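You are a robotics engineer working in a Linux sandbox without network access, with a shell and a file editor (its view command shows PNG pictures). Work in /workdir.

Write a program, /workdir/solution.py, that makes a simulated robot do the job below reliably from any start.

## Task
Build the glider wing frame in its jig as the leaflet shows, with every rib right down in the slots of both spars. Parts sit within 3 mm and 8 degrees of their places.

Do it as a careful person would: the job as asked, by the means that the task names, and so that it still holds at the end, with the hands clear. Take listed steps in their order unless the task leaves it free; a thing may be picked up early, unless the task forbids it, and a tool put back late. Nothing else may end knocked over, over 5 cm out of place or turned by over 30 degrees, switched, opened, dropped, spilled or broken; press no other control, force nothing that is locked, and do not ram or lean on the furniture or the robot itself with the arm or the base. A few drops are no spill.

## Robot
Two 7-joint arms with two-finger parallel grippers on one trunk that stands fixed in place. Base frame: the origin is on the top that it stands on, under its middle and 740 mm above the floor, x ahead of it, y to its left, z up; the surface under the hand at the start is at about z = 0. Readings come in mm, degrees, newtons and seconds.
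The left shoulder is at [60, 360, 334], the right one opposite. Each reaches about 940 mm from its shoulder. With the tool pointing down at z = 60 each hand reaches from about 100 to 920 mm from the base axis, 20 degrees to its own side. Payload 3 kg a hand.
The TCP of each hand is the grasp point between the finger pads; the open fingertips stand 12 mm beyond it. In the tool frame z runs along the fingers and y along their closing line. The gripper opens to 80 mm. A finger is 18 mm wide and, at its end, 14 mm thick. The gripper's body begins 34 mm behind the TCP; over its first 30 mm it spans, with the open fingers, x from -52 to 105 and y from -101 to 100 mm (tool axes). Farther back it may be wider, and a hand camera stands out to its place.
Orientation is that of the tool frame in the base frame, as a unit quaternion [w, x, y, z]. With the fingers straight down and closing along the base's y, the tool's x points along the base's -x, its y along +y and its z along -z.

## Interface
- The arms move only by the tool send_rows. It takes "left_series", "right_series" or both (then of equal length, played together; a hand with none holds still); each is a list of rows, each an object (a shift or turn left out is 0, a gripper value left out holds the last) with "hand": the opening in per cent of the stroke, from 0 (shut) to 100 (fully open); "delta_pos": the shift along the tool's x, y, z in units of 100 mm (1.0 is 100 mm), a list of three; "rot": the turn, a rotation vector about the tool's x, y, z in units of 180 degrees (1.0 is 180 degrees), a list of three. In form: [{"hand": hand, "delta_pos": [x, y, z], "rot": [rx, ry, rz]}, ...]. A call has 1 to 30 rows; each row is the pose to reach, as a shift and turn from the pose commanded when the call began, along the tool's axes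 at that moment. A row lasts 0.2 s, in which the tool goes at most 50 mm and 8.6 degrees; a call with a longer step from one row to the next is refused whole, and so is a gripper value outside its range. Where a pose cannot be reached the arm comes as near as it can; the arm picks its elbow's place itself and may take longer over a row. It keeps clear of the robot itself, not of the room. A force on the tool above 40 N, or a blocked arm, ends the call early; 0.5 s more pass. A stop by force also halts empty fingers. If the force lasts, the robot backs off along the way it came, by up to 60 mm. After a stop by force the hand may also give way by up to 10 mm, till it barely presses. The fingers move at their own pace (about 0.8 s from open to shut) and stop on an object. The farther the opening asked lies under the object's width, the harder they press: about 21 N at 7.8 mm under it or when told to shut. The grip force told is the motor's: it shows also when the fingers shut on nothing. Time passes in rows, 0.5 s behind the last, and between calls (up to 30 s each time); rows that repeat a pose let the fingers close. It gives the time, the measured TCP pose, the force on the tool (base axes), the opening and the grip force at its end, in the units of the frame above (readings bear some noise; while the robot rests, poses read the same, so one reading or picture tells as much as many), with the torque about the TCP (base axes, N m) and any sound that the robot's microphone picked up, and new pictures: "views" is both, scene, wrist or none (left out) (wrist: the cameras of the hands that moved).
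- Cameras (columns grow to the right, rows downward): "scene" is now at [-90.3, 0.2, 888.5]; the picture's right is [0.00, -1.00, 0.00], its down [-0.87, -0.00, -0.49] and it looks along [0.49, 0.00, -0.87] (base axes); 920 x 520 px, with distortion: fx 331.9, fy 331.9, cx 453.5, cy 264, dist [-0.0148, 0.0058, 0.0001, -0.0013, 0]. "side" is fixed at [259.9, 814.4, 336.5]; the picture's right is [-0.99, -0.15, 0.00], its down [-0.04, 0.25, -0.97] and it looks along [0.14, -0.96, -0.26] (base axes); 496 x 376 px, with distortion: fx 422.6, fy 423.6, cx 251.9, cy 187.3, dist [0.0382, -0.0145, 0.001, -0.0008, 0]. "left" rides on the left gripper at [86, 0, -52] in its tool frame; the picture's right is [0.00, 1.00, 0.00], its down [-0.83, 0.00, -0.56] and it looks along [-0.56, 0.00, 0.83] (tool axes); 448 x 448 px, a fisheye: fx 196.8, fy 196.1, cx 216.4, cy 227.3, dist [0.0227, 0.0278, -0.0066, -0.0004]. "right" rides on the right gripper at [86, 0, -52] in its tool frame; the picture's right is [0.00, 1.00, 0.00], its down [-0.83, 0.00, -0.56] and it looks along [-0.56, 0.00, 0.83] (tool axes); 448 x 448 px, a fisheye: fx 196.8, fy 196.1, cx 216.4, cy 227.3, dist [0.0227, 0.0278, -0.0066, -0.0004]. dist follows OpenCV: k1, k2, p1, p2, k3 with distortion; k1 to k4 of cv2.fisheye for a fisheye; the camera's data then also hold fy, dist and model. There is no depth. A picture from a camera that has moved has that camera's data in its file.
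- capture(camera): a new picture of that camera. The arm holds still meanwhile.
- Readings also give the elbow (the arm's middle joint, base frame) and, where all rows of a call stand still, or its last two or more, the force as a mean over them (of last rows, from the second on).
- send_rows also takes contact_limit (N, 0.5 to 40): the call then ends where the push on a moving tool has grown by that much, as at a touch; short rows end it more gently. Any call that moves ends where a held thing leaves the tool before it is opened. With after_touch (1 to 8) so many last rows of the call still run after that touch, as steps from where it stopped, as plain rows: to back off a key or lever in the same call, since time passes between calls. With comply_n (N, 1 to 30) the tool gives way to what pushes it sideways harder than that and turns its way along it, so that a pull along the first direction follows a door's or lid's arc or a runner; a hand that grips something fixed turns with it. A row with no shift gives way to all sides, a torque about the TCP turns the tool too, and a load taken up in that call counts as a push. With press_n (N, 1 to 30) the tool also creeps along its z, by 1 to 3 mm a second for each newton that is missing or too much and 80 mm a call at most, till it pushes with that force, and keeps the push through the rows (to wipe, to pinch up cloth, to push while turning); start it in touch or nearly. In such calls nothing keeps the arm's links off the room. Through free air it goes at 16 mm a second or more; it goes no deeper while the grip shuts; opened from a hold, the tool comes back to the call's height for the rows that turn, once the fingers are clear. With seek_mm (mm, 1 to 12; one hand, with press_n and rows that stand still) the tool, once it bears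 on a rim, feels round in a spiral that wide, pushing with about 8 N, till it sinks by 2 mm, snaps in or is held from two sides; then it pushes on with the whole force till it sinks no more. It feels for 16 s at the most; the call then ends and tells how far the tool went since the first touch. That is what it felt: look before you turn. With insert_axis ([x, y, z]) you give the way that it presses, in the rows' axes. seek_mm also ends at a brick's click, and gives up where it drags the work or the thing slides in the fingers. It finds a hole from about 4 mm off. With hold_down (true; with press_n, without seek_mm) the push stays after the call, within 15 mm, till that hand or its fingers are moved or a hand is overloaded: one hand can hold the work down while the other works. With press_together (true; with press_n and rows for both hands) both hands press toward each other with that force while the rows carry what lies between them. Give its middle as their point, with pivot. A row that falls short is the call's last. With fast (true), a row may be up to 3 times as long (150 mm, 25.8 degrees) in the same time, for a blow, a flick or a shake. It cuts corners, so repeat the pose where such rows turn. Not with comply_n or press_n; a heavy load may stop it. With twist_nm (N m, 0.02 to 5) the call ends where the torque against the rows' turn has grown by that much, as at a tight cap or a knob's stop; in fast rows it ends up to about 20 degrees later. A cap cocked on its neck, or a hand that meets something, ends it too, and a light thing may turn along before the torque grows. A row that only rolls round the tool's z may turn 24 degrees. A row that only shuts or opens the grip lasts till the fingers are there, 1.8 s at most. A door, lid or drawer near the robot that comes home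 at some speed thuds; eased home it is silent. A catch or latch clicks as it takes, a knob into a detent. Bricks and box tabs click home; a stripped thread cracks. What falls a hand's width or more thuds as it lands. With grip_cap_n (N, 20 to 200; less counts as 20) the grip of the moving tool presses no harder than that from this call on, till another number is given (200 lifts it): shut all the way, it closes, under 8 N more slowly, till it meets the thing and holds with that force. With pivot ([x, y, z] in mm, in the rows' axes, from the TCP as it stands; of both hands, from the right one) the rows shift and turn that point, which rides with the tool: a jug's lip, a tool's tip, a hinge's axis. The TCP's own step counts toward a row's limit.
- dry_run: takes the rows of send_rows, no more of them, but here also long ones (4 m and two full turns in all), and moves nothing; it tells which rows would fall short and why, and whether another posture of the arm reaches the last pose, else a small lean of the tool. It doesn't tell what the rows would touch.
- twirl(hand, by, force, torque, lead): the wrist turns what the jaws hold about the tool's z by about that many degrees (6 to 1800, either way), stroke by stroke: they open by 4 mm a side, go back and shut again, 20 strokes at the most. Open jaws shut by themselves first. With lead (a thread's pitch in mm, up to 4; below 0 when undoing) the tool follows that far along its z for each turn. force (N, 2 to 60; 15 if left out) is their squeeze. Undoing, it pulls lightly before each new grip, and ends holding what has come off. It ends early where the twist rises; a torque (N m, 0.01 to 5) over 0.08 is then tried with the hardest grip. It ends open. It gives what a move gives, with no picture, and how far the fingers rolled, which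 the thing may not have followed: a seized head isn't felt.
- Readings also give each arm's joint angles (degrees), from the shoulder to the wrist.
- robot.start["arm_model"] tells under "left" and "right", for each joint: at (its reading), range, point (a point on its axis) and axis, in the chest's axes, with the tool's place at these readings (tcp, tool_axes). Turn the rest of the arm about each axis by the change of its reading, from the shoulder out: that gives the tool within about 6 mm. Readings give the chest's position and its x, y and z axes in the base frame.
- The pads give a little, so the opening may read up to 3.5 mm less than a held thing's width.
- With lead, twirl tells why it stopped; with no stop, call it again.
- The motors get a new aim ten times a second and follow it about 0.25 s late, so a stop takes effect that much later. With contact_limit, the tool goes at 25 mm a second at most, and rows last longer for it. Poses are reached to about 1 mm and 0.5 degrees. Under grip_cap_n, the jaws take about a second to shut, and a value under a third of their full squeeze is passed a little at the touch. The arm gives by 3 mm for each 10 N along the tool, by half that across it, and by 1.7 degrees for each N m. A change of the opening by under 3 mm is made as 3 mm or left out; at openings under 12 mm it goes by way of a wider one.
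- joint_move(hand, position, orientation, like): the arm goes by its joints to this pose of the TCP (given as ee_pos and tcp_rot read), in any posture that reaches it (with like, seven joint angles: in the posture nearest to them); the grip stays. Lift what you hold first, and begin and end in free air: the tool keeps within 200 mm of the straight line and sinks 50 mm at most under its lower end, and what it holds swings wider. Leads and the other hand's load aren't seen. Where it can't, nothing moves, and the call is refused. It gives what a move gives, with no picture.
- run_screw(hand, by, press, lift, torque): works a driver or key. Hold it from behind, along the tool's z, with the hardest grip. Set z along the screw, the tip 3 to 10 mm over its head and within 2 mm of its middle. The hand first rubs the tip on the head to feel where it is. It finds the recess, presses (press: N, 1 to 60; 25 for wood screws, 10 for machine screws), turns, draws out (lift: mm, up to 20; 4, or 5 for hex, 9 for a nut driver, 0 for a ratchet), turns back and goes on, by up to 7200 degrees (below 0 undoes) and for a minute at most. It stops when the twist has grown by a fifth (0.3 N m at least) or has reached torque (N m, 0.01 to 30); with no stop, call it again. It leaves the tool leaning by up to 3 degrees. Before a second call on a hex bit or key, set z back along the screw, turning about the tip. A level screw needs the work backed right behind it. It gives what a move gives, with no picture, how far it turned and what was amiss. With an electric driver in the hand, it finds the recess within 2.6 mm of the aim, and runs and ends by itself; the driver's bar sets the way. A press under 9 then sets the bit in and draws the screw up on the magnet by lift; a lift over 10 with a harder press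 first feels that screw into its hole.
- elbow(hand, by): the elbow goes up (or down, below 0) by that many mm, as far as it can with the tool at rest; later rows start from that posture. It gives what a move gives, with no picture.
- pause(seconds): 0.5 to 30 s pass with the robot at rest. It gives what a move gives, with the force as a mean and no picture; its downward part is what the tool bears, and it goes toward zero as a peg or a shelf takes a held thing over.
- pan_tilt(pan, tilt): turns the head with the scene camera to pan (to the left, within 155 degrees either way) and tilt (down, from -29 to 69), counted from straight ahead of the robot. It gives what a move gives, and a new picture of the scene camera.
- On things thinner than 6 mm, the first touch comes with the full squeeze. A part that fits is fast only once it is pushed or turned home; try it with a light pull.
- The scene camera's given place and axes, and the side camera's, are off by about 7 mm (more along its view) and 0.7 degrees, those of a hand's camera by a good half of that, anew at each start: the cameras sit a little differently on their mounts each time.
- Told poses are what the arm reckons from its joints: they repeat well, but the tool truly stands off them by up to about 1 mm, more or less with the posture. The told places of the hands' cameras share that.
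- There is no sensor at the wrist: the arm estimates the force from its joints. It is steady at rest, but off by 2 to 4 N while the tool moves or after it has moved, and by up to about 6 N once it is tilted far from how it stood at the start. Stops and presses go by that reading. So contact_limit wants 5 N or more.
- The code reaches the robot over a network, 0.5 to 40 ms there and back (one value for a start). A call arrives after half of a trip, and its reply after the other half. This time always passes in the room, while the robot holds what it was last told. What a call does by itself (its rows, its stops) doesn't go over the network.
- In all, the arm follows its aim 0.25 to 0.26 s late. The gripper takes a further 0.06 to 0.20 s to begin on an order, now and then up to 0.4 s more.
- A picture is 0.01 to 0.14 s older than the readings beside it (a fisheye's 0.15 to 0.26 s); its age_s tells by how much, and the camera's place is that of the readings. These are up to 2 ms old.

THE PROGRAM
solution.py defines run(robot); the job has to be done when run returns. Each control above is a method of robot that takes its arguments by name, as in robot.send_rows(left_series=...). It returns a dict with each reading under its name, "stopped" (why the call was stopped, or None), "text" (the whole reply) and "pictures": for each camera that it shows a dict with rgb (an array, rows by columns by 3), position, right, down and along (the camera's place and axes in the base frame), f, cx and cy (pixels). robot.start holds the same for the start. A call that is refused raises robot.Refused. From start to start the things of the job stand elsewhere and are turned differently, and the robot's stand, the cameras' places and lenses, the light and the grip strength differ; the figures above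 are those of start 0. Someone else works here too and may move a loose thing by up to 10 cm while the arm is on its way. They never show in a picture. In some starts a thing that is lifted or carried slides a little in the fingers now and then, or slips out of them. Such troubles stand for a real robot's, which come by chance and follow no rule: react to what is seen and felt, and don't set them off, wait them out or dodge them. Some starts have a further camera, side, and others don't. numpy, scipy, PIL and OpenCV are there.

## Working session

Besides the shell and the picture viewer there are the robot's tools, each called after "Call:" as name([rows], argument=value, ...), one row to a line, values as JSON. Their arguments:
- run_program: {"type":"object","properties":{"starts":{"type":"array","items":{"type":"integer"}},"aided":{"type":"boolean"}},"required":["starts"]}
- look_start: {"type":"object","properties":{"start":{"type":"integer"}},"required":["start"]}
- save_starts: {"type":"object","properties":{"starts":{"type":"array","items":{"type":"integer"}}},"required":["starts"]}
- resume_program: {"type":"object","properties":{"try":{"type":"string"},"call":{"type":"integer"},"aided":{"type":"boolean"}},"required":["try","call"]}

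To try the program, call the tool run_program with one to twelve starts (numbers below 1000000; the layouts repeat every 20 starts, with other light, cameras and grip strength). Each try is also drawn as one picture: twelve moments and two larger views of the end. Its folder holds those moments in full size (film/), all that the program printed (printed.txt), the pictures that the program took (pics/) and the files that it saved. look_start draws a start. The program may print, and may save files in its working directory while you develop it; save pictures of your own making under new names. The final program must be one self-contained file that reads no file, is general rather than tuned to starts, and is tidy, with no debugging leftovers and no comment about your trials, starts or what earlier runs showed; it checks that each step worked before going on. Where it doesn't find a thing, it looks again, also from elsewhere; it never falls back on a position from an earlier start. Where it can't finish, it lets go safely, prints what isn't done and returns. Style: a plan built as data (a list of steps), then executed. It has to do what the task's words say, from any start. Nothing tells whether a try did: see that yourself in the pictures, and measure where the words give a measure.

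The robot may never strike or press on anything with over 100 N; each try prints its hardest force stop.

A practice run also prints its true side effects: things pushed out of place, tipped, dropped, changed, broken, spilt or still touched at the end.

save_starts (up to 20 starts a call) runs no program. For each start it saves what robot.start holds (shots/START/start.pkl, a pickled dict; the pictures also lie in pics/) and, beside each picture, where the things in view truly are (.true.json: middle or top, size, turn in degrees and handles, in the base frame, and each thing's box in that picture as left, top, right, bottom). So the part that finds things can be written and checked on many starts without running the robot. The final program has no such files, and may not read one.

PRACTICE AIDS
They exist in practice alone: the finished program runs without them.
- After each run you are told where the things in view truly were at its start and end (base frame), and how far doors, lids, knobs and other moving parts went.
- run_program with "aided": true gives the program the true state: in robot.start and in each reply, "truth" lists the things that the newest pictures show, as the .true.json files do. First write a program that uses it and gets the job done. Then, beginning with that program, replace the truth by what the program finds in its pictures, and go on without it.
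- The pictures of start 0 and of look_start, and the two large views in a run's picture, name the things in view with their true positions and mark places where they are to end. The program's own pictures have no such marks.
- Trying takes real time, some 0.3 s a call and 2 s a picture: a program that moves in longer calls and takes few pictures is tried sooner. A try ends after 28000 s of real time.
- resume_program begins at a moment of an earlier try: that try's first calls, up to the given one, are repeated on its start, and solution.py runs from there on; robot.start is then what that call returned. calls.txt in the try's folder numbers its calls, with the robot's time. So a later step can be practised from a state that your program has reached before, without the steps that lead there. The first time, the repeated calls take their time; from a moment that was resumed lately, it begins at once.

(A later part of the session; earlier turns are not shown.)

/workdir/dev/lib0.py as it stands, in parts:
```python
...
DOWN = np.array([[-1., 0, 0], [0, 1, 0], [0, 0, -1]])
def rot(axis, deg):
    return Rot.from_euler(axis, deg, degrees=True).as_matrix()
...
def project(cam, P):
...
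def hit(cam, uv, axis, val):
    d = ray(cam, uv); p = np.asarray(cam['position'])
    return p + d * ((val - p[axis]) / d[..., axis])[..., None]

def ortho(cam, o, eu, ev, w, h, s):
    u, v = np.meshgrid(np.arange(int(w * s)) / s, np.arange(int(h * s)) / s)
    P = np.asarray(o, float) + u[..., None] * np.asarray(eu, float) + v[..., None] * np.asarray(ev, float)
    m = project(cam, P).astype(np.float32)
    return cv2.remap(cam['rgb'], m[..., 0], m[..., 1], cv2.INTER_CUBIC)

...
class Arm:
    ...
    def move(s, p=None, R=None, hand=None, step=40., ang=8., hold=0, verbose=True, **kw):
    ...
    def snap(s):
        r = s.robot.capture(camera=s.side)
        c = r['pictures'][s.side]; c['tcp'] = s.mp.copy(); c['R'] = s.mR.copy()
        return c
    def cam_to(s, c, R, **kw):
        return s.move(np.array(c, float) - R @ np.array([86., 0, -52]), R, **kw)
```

```bash
cd /workdir; ls runs/004_start0; cat > dev/t1.py <<'EOF'
import sys; sys.path.insert(0,'/workdir/dev')
from lib0 import *
from PIL import Image
p=pickle.load(open('/workdir/runs/004_start0/pics.pkl','rb'))
rows=[]
for i,z in enumerate((205,125,45)):
    row=[]
    for j,y in enumerate((65,-71,-207)):
        c=np.array([554+.577*z,y,z]); eu=np.array([0,-1,0.]); ev=-np.array([.5,0,.866])
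        row.append(ortho(p[f'leaf{i}{j}'],c-eu*75-ev*55,eu,ev,150,110,4))
    rows.append(np.hstack(row))
Image.fromarray(np.vstack(rows)).save('/workdir/z.png')
EOF
python3 dev/t1.py
```

```text
calls.txt
film
film.png
pics
pics.pkl
printed.txt
solution.py
```

View /workdir/z.png

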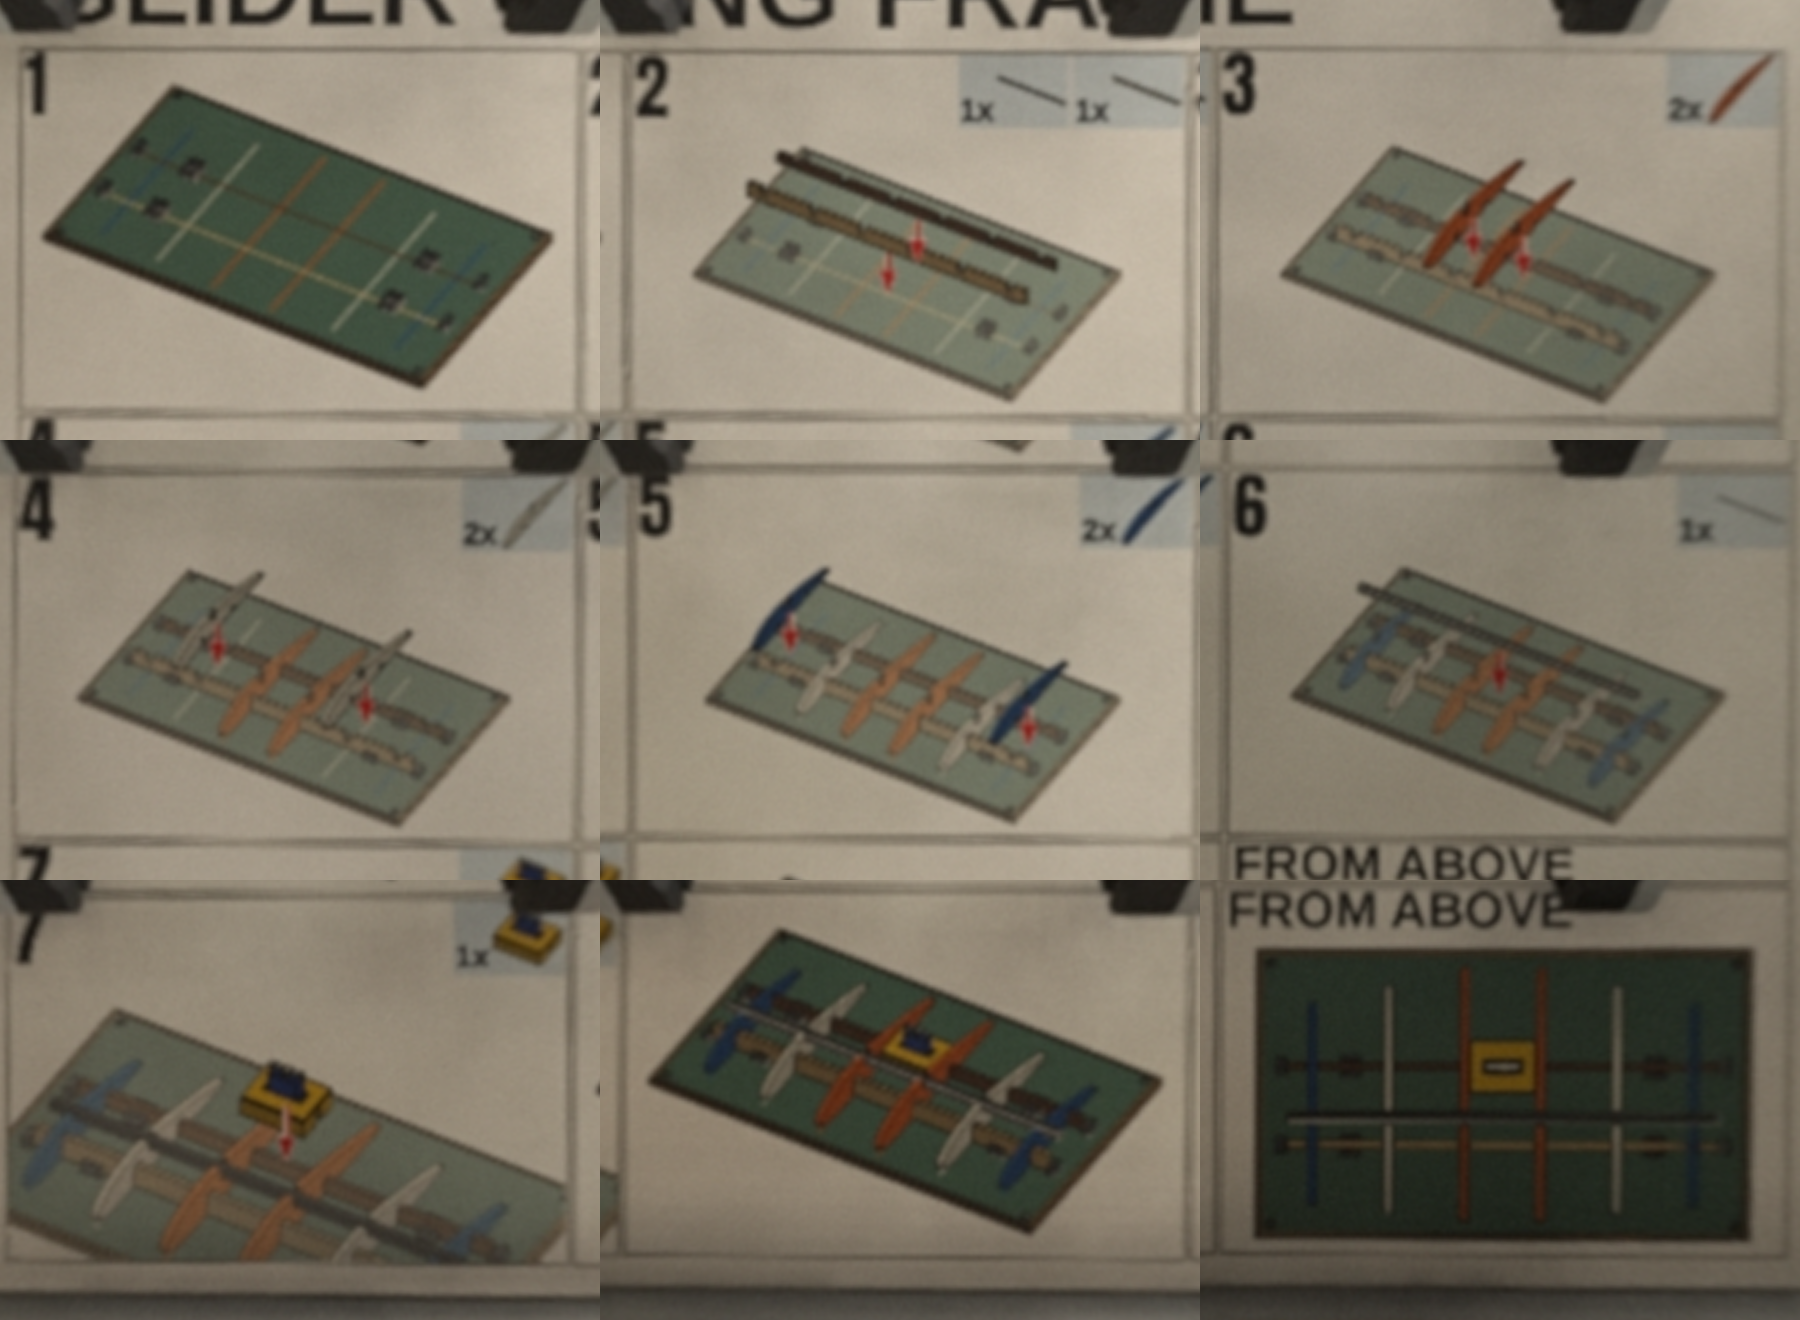

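```bash
cd /workdir; cat > dev/viz.py <<'EOF'
import sys; sys.path.insert(0,'/workdir/dev')
from lib0 import *
from PIL import Image
def top(cam,x0,x1,y0,y1,z,s=4,grid=10,gain=1.0):
    """x up, y left"""
    im=ortho(cam,(x1,y1,z),(0,-1,0),(-1,0,0),y1-y0,x1-x0,s)
    im=np.clip(im*gain,0,255).astype(np.uint8)
    for x in range(int(np.ceil(x0/grid))*grid,int(x1)+1,grid):
        v=int(round((x1-x)*s)); cv2.line(im,(0,v),(8,v),(255,255,0),1); cv2.putText(im,str(x),(10,v+4),0,0.35,(255,255,0),1)
    for y in range(int(np.ceil(y0/grid))*grid,int(y1)+1,grid):
        u=int(round((y1-y)*s)); cv2.line(im,(u,0),(u,8),(255,255,0),1); cv2.putText(im,str(y),(u-14,20),0,0.35,(255,255,0),1)
    return im
def plane(cam,axis,val,a0,a1,z0,z1,s=5,grid=10,gain=1.0):
    """vertical plane; axis 0: x=val, horizontal y (left=+); axis 1: y=val, horizontal x"""
    if axis==0: im=ortho(cam,(val,a1,z1),(0,-1,0),(0,0,-1),a1-a0,z1-z0,s); U=lambda a:(a1-a)*s
    else: im=ortho(cam,(a0,val,z1),(1,0,0),(0,0,-1),a1-a0,z1-z0,s); U=lambda a:(a-a0)*s
    im=np.clip(im*gain,0,255).astype(np.uint8)
    for z in range(int(np.ceil(z0/5))*5,int(z1)+1,5):
        v=int(round((z1-z)*s)); cv2.line(im,(0,v),(8,v),(255,255,0),1); cv2.putText(im,str(z),(10,v+4),0,0.35,(255,255,0),1)
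    for a in range(int(np.ceil(a0/grid))*grid,int(a1)+1,grid):
        u=int(round(U(a))); cv2.line(im,(u,0),(u,8),(255,255,0),1); cv2.putText(im,str(a),(u-14,20),0,0.35,(255,255,0),1)
    return im
def up(cam,k=2,gain=1.0,flip=True):
    im=cam['rgb'][::-1,::-1] if flip else cam['rgb']
    return np.clip(cv2.resize(im,None,fx=k,fy=k,interpolation=cv2.INTER_CUBIC)*gain,0,255).astype(np.uint8)
def grid(rows):
    rs=[]
    for r in rows:
        h=max(i.shape[0] for i in r); rs.append(np.hstack([np.pad(i,((0,h-i.shape[0]),(0,2),(0,0))) for i in r]))
    w=max(r.shape[1] for r in rs)
    return np.vstack([np.pad(r,((0,2),(0,w-r.shape[1]),(0,0))) for r in rs])
def save(rows,name='z.png'): Image.fromarray(grid(rows)).save('/workdir/'+name)
def load(run,name='pics.pkl'):
    import glob
    return pickle.load(open(glob.glob(f'/workdir/runs/{run}*/{name}')[0],'rb'))
EOF
cat > dev/t1.py <<'EOF'
from viz import *
p=load('004')
save([[top(p['jigL'],180,440,0,180,8,3.4,20,1.3),top(p['jigM'],180,440,-110,0,8,3.4,20,1.3),top(p['jigR'],180,440,-290,-110,8,3.4,20,1.3)]])
save([[up(p['rackL'],2,1.3),up(p['ribL'],2,1.3)],[up(p['sad0'],2,1.3),up(p['sad1'],2,1.3)]],'z2.png')
EOF
python3 dev/t1.py
```

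```text
(no output)
```

View /workdir/z.png

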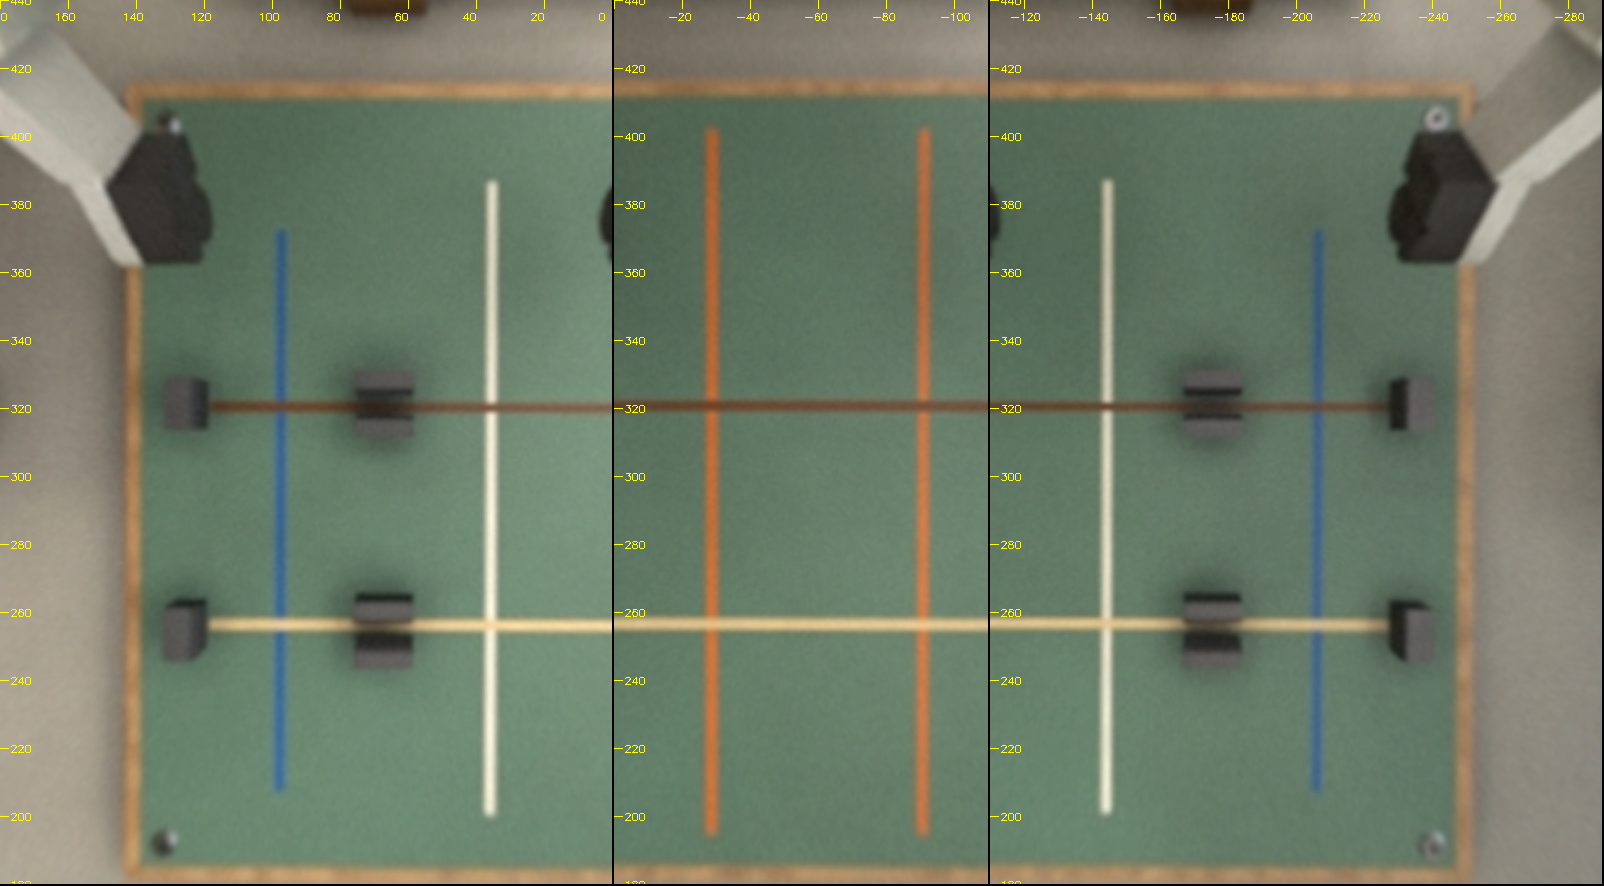

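View /workdir/z2.png

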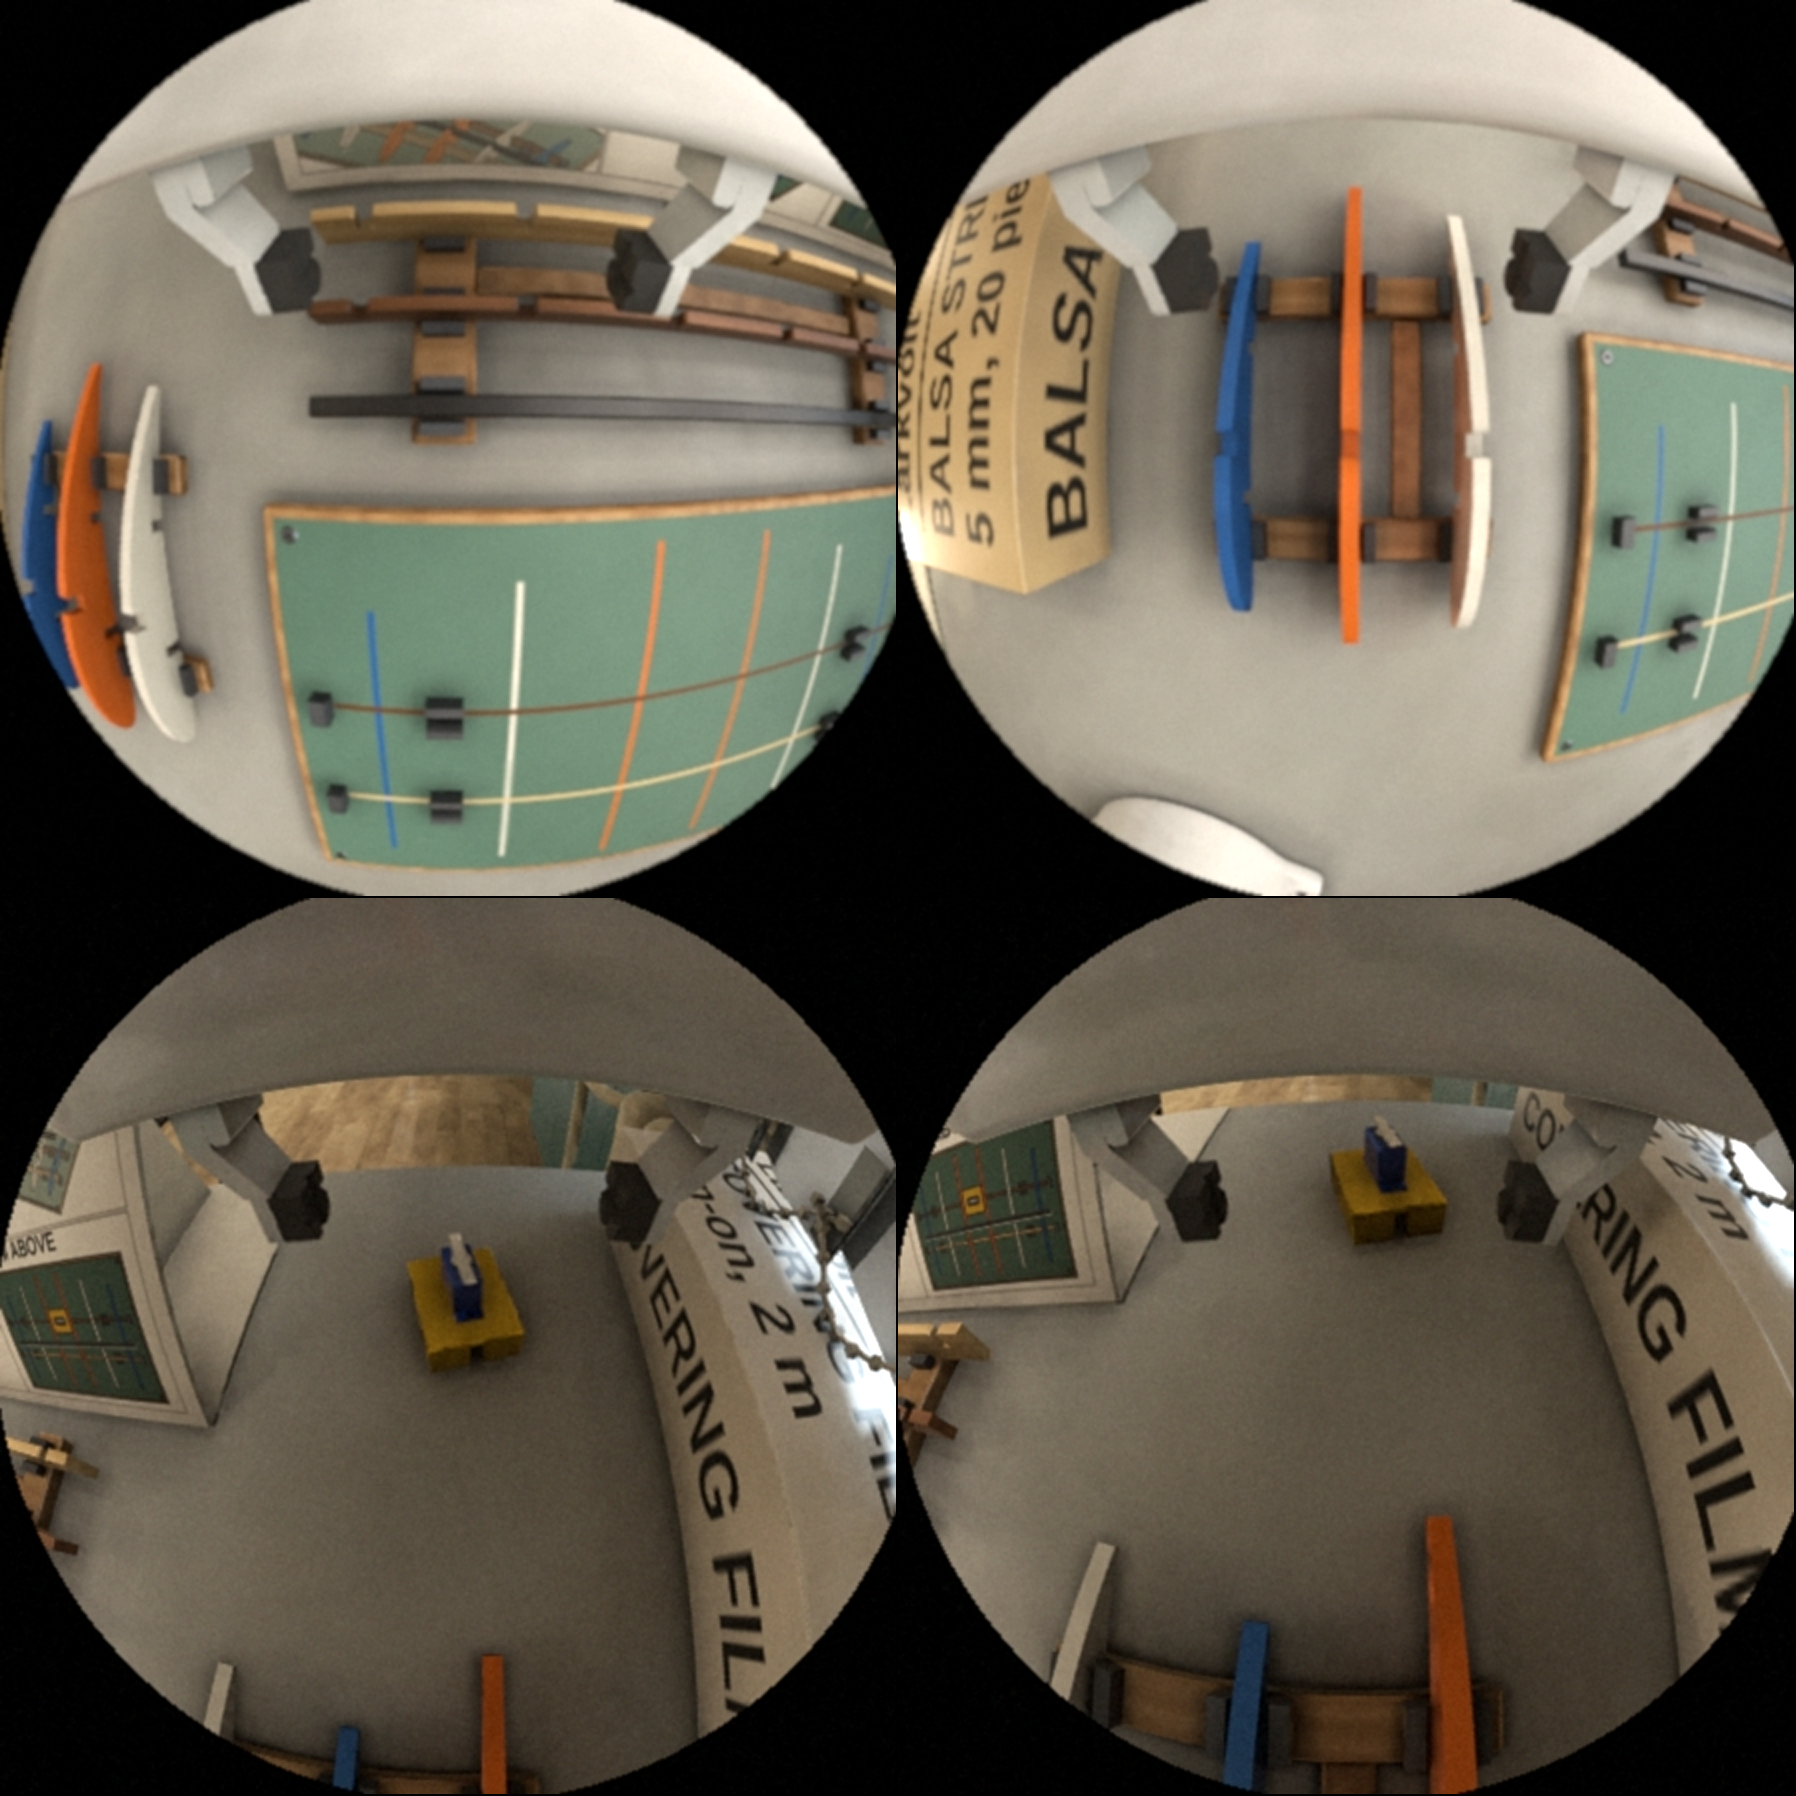

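```bash
cd /workdir; cat dev/lib0.py > solution.py; cat >> solution.py <<'EOF'

def ori(yaw, pitch=0, roll=0):
    return rot('z', yaw) @ rot('y', pitch) @ rot('x', roll) @ DOWN
def run(robot):
    L, Rr = Arm(robot, 'left'), Arm(robot, 'right')
    pics = {}
    def shot(A, name, c, R):
        A.cam_to(c, R, verbose=False); pics[name] = A.snap()
        if A.last['stopped'] or np.linalg.norm(A.mp - A.p) > 2: print(name, A.last['stopped'], A.mp - A.p)
    Rr.move([400, -400, 300]); L.move([420, 200, 260])
    for i, (c, R) in enumerate([((250, -55, 200), ori(0, 10)), ((220, -55, 110), ori(0)), ((300, 40, 130), ori(-90)), ((300, -150, 130), ori(60)), ((300, 0, 150), ori(-45, 20)), ((250, 40, 100), ori(0, 20)), ((250, -150, 100), ori(0, 20))]):
        shot(L, f'calL{i}', c, R)
    L.move([330, 0, 200], ori(-45))
    shot(L, 'clampA', (289, 140, 62), ori(-90, -15))
    shot(L, 'clampB', (257, 120, 55), ori(-90, -15))
    L.move([330, 50, 150], ori(-45))
    shot(L, 'clampC', (195, 100, 55), ori(0, -20))
    L.move([400, 100, 180], ori(-45))
    L.move([480, 200, 150], ori(-90, -20))
    shot(L, 'rackend', (480, 225, 60), ori(-90, -35))
    L.move([450, 150, 170], ori(-60, -20))
    shot(L, 'sparA', (410, 70, 70), ori(0, -10))
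    shot(L, 'sparB', (410, -55, 70), ori(0, -10))
    L.move([380, 50, 170], ori(0))
    L.move([360, 150, 170], ori(90))
    shot(L, 'ribside', (360, 110, 62), ori(90, -25))
    L.move([360, 150, 200], ori(45))
    L.move([400, 150, 250], ori(0))
    # the other hand, from the side and from the front
    Rr.move([400, -100, 200], ori(0), hand=20)
    L.move([400, 200, 250], ori(-90, -30))
    shot(L, 'handA', (400, 150, 215), ori(-90, -50))
    L.move([400, 250, 250], ori(-90, -50))
    Rr.move([400, -100, 200], ori(90), hand=20)
    shot(L, 'handB', (400, 160, 215), ori(-90, -50))
    L.move([400, 250, 250], ori(-90, -50))
    Rr.move([400, -100, 200], ori(0), hand=20); Rr.move([400, -100, 200], ori(-90), hand=20)
    shot(L, 'handC', (400, 70, 215), ori(-90, -50))
    pics['handown'] = Rr.snap()
    pickle.dump(pics, open('pics.pkl', 'wb'))
EOF
```

```text
(no output)
```

Call:
run_program(starts=[0])

```text
start 0: the program ran to its end; ended at 72 s after 53 calls; force stops 1, the hardest at 40 N; side effects: none; picture: runs/005_start0/film.png
truly, at the start (base frame, mm): main spar middle [521.0, -55.0, 20.0], turned -90.0 degrees; rear spar middle [485.0, -55.0, 17.0], turned -90.0 degrees; wing rib middle [367.0, 290.0, 22.0], turned -90.0 degrees; wing rib middle [375.0, 245.0, 24.0], turned -90.0 degrees; wing rib middle [371.0, 200.0, 23.0], turned -90.0 degrees; wing rib middle [371.0, -310.0, 23.0], turned -90.0 degrees; wing rib middle [367.0, -355.0, 22.0], turned -90.0 degrees; wing rib middle [375.0, -400.0, 24.0], turned -90.0 degrees; carbon tube middle [449.0, -55.0, 14.0], turned -90.0 degrees; servo saddle middle [614.0, -390.0, 20.0], turned -166.0 degrees; leaflet middle [649.0, -71.0, 133.0], turned -90.0 degrees; balsa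 carton middle [500.0, 420.0, 30.0], turned 0.0 degrees; film carton middle [500.0, -530.0, 30.0], turned 180.0 degrees
truly, at the end (base frame, mm): main spar middle [521.0, -55.0, 20.0], turned -90.0 degrees; rear spar middle [485.0, -55.0, 17.0], turned -90.0 degrees; wing rib middle [367.0, 290.0, 22.0], turned -90.0 degrees; wing rib middle [375.0, 245.0, 24.0], turned -90.0 degrees; wing rib middle [371.0, 200.0, 23.0], turned -90.0 degrees; wing rib middle [371.0, -310.0, 23.0], turned -90.0 degrees; wing rib middle [367.0, -355.0, 22.0], turned -90.0 degrees; wing rib middle [375.0, -400.0, 24.0], turned -90.0 degrees; carbon tube middle [449.0, -55.0, 14.0], turned -90.0 degrees; servo saddle middle [614.0, -390.0, 20.0], turned -166.0 degrees; leaflet middle [649.0, -71.0, 133.0], turned -90.0 degrees
right t 2.1 cmd [ 400. -400.  300.] err [-0.4  0.3 -0.8] [ 0.   -0.11  0.  ] F [0.  0.1 0.5] gap 80.1 
left t 4.6 cmd [420. 200. 260.] err [-0.1 -0.4  0. ] [0. 0. 0.] F [ 0.8  1.3 -0.6] gap 80.1 
calL5 None [ 9.27148207 -7.2        10.07774861]
calL6 stopped in row 2 (left hand): the force on the tool passed its limit at 40 N (the readings are from after the stop); the commanded pose is now the measured one [0. 0. 0.]
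left t 23.7 cmd [330.  -0. 200.] err [ 0.8 -1.   0.3] [-0.17  0.19  0.08] F [-1.3  0.6 -1.6] gap 80.1 
left t 27.9 cmd [330.  50. 150.] err [ 0.5 -0.4 -0.3] [-0.08  0.41  0.48] F [-0.2  0.2 -0.4] gap 80.1 
left t 32.6 cmd [400. 100. 180.] err [-0.2 -0.1  0.3] [-0.08  0.41 -0.03] F [-1.   0.6 -0.8] gap 80.1 
left t 34.6 cmd [480. 200. 150.] err [ 0.1 -0.3 -1.2] [-0.19  0.15 -0.11] F [-1.3  1.1  0.6] gap 80.1 
left t 37.4 cmd [450. 150. 170.] err [-0.1 -0.3 -1.1] [-0.1   0.11  0.02] F [ 1.   2.4 -0.5] gap 80.1 
left t 42.6 cmd [380.  50. 170.] err [ 0.8 -1.  -1. ] [-0.11  0.11  0.34] F [ 0.6 -0.6 -1.3] gap 80.1 
left t 45.5 cmd [360. 150. 170.] err [ 0.3 -1.  -0.8] [0.08 0.08 0.32] F [-0.3 -1.2 -0.9] gap 80.1 
left t 48.7 cmd [360. 150. 200.] err [ 0.6  0.1 -0.2] [-0.28  0.38  0.03] F [ 0.3  0.4 -0.8] gap 80.1 
left t 50.5 cmd [400. 150. 250.] err [ 1.   0.1 -0.3] [-0.11  0.23  0.11] F [ 0.5 -1.  -1. ] gap 80.1 
right t 52.6 cmd [ 400. -100.  200.] err [ 0.   0.7 -0.8] [-0.11  0.11 -0.23] F [-0.7 -2.4  0.3] gap 19.6 
left t 55.5 cmd [400. 200. 250.] err [ 0.6 -0.5 -0.8] [-0.16 -0.11  0.2 ] F [ 0.3  0.4 -1.1] gap 80.1 
left t 58.3 cmd [400. 250. 250.] err [-0.1 -0.8 -1. ] [-0.05  0.18  0.  ] F [ 0.5 -0.8 -1.8] gap 80.1 
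right t 61.2 cmd [ 400. -100.  200.] err [ 0.4  0.9 -0.6] [ 0.24 -0.08  0.4 ] F [-0.3 -0.6 -0.3] gap 19.6 
left t 64.3 cmd [400. 250. 250.] err [ 0.4 -0.4 -1.3] [-0.38  0.07  0.15] F [ 2.1 -0.7 -0.7] gap 80.1 
right t 67.2 cmd [ 400. -100.  200.] err [ 0.3  0.5 -1. ] [ 0.11  0.   -0.23] F [-0.4 -0.5  0.7] gap 19.6 
right t 70.2 cmd [ 400. -100.  200.] err [ 0.5  0.5 -0.9] [-0.08  0.08 -0.32] F [-0.2 -0.1  0.3] gap 19.6 
handC None [1.4        3.11404548 0.5451336 ]
```

```bash
cd /workdir; cat > dev/t1.py <<'EOF'
from viz import *
p=load('005')
k=1.35
save([[up(p[n],k,1.3) for n in r] for r in [('clampB','clampC','rackend'),('sparA','ribside','handA'),('handB','handC','handown')]])
EOF
python3 dev/t1.py
```

```text
(no output)
```

View /workdir/z.png

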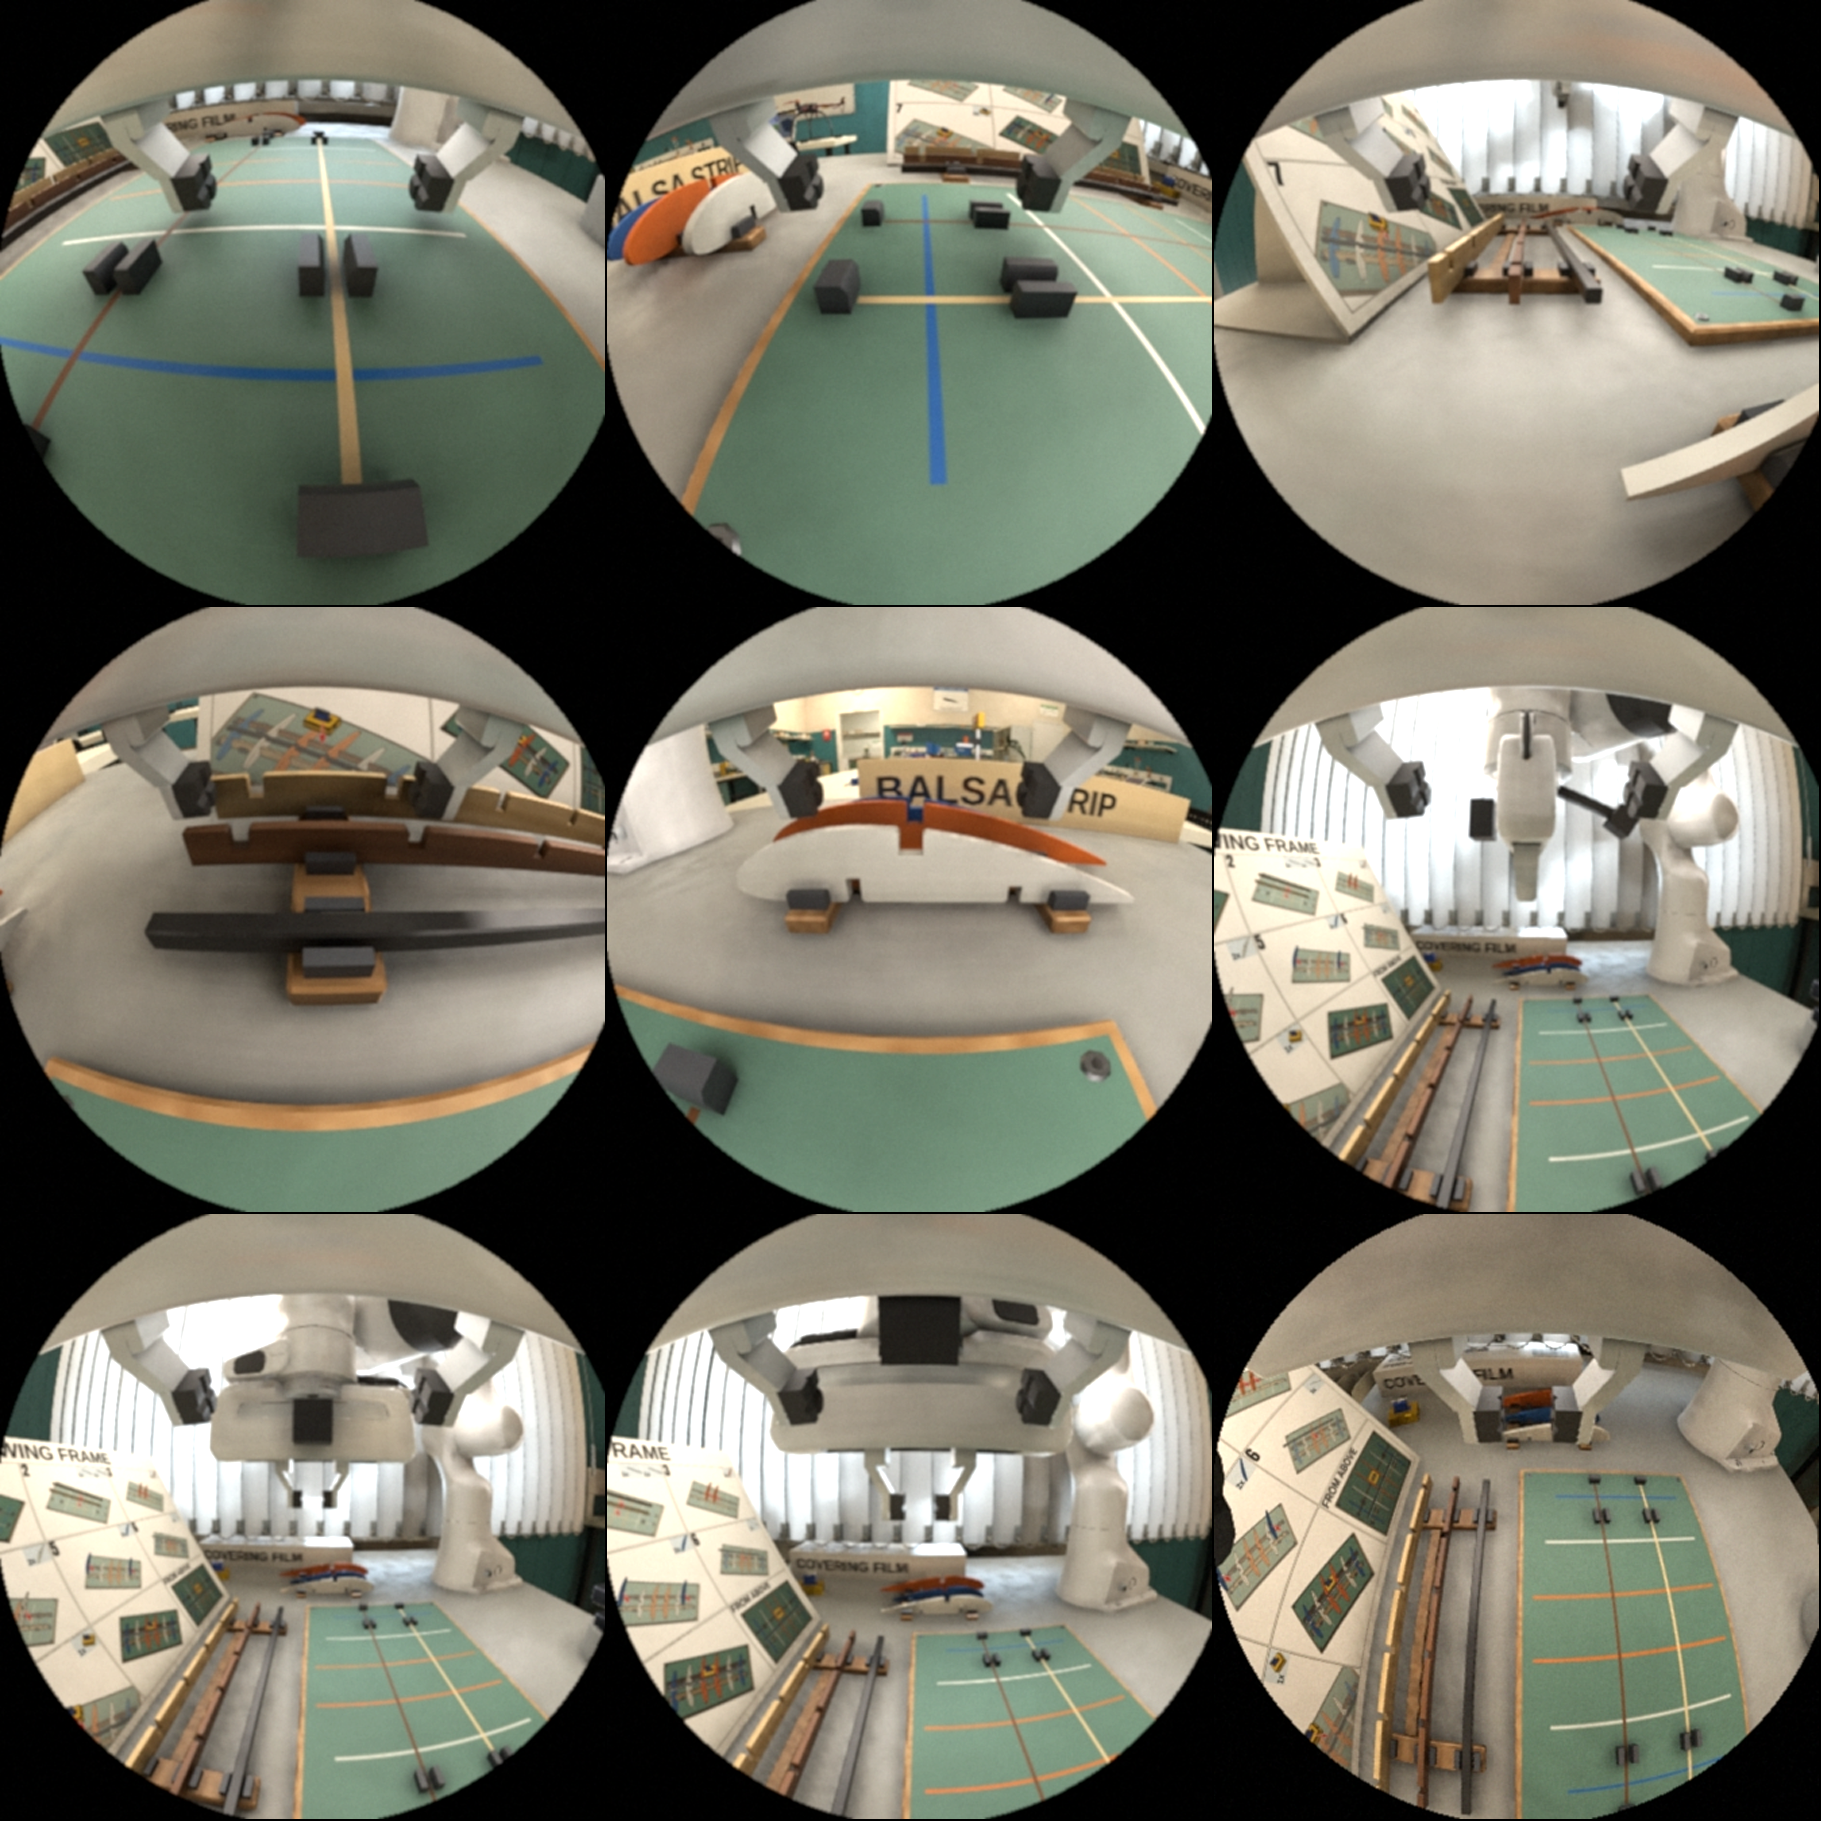

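```bash
cd /workdir; cat > dev/cal0.py <<'EOF'
from viz import *
from scipy.optimize import least_squares
from scipy.ndimage import gaussian_filter1d
def adj(cam,he):
    c=dict(cam); A=np.array([cam['right'],cam['down'],cam['along']]).T
    c['position']=np.asarray(cam['position'])+A@he[:3]
    A=A@Rot.from_rotvec(np.radians(he[3:6])).as_matrix()
    c['right'],c['down'],c['along']=A.T
    return c
def samp(cam,P):
    m=project(cam,P).astype(np.float32)
    return cv2.remap(cam['rgb'].astype(np.float32),m[...,0],m[...,1],cv2.INTER_LINEAR),m
def ridge(cam,P,N,reach):
    s=0.25; o=np.arange(-reach-5,reach+5.01,s)
    Q=P[:,None]+N[:,None]*o[None,:,None]
    T=np.cross(N,[0,0,1.])
    I=np.mean([samp(cam,Q+T[:,None]*t)[0] for t in(-1.5,0,1.5)],0)
    I=gaussian_filter1d(I,2.5,axis=1); k=int(4/s)
    a=I[:,k:-k]-I[:,:-2*k]; b=I[:,k:-k]-I[:,2*k:]
    r=np.sqrt(np.maximum((a*b).sum(-1),0))
    j=np.clip(r.argmax(1),1,r.shape[1]-2); i=np.arange(len(P))
    d=(r[i,j-1]-r[i,j+1])/(2*(r[i,j-1]-2*r[i,j]+r[i,j+1])-1e-9)
    off=o[k+j]+np.clip(d,-1,1)*s
    uv=project(cam,P+N*off[:,None])
    ok=(r[i,j]>12)&(np.hypot(uv[:,0]-cam['cx'],uv[:,1]-cam['cy'])<215)&(uv[:,1]<345)&~((uv[:,1]>280)&((uv[:,0]<150)|(uv[:,0]>280)))
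    return uv,ok
def lines(g):
    P=[];N=[];K=[]
    for k,(y,c) in enumerate(zip(g[1:7],(160,180,200,200,180,160))):
        for x in np.arange(-.3*c+5,.7*c-4,5):
            if min(abs(x),abs(x-62))>6: P.append((x,y,0));N.append((0,1,0));K.append(k+1)
    for k,x in ((-1,0),(0,g[0])):
        for y in np.arange(-165,166,5):
            if abs((y+360)%60-30)>6 and abs(abs(y)-120)>16 and abs(y)<160: P.append((x,y,0));N.append((1,0,0));K.append(k)
    return np.array(P,float),np.array(N,float),np.array(K)
def calib(cams,he,J,g,free_g=True):
    for reach in(8,3,2):
        P,N,K=lines(g); Rj=rot('z',J[3]); obs=[]
        for c in cams:
            uv,ok=ridge(adj(c,he),P@Rj.T+J[:3],N@Rj.T,reach); obs.append((uv[ok],N[ok],K[ok]))
        def res(x,split=False):
            he,J,gg=x[:6],x[6:10],x[10:]; Rj=rot('z',J[3]); out=[]
            for c,(uv,N,K) in zip(cams,obs):
                c=adj(c,he); W=hit(c,uv,2,J[2]); Q=(W-J[:3])@Rj
                e=(Q*N).sum(1)-np.where(K<0,0,gg[K])
                out.append(e*np.linalg.norm(project(c,W+N@Rj.T*.5)-uv,axis=1)*2)
            if split: return out
            return np.concatenate(out+[[(gg[1:].sum())*10],(gg-g)*(0 if free_g else 100)])
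        x=least_squares(res,np.r_[he,J,g],loss='cauchy',f_scale=reach/6).x
        he,J,g=x[:6],x[6:10],x[10:]
    print('he',he.round(2),'J',J.round(2),'g',g.round(2),[(len(e),np.median(abs(e)).round(2)) for e in res(x,True)])
    return he,J,g
if __name__=='__main__':
    p=load('005'); p4=load('004')
    g=np.array([62,-150,-90,-30,30,90,150.])
    cams=[p[f'calL{i}'] for i in range(5)]+[p[n] for n in('clampA','clampB','clampC')]+[p4[n] for n in('jigL','jigM','jigR')]
    he,J,g2=calib(cams,np.zeros(6),np.array([258,-55,12,0.]),g)
    he,J,g=calib(cams,he,J,g,False)
    pickle.dump(he,open('/workdir/dev/he0L.pkl','wb'))
    for c in cams: print((c['R'].T@(c['position']-c['tcp'])).round(2), np.degrees(Rot.from_matrix(c['R'].T@np.array([c['right'],c['down'],c['along']]).T).as_rotvec()).round(2))
EOF
python3 dev/cal0.py
```

```text
he [-0.52 -3.52  4.04  0.17  0.31 -0.25] J [ 2.5371e+02 -5.4020e+01  7.2000e+00  4.0000e-02] g [  62.57 -151.04  -90.58  -30.19   30.16   90.61  151.04] [(240, np.float64(0.11)), (185, np.float64(1.9)), (189, np.float64(0.32)), (182, np.float64(0.16)), (187, np.float64(1.28)), (120, np.float64(1.53)), (66, np.float64(2.2)), (77, np.float64(1.68)), (194, np.float64(0.1)), (69, np.float64(0.25)), (194, np.float64(0.08))]
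he [-0.57 -3.62  4.13  0.14  0.32 -0.24] J [ 2.5371e+02 -5.4700e+01  7.1500e+00  4.0000e-02] g [  62.57 -150.01  -90.    -29.51   30.82   91.3   151.66] [(240, np.float64(0.12)), (183, np.float64(1.89)), (189, np.float64(0.32)), (182, np.float64(0.17)), (187, np.float64(1.31)), (119, np.float64(1.57)), (72, np.float64(2.44)), (77, np.float64(1.64)), (194, np.float64(0.11)), (68, np.float64(0.25)), (194, np.float64(0.08))]
[ 85.51   1.28 -52.42] [-26.72 -26.85  87.03]
[ 85.71   1.12 -52.33] [-26.81 -26.75  87.04]
[ 87.73   0.57 -52.22] [-26.81 -26.86  86.94]
[ 8.527e+01 -5.000e-02 -5.223e+01] [-26.8  -26.82  87.05]
[ 86.96   1.28 -51.93] [-26.71 -26.81  87.03]
[ 87.39   0.86 -52.47] [-26.85 -26.78  87.12]
[ 87.55   0.65 -52.37] [-26.82 -26.85  86.97]
[ 85.76   0.91 -52.15] [-26.76 -26.73  86.98]
[ 85.97   1.03 -52.78] [-26.7  -26.77  86.98]
[ 86.16   1.08 -52.52] [-26.7  -26.85  87.  ]
[ 85.68   1.27 -52.63] [-26.72 -26.85  87.12]
```

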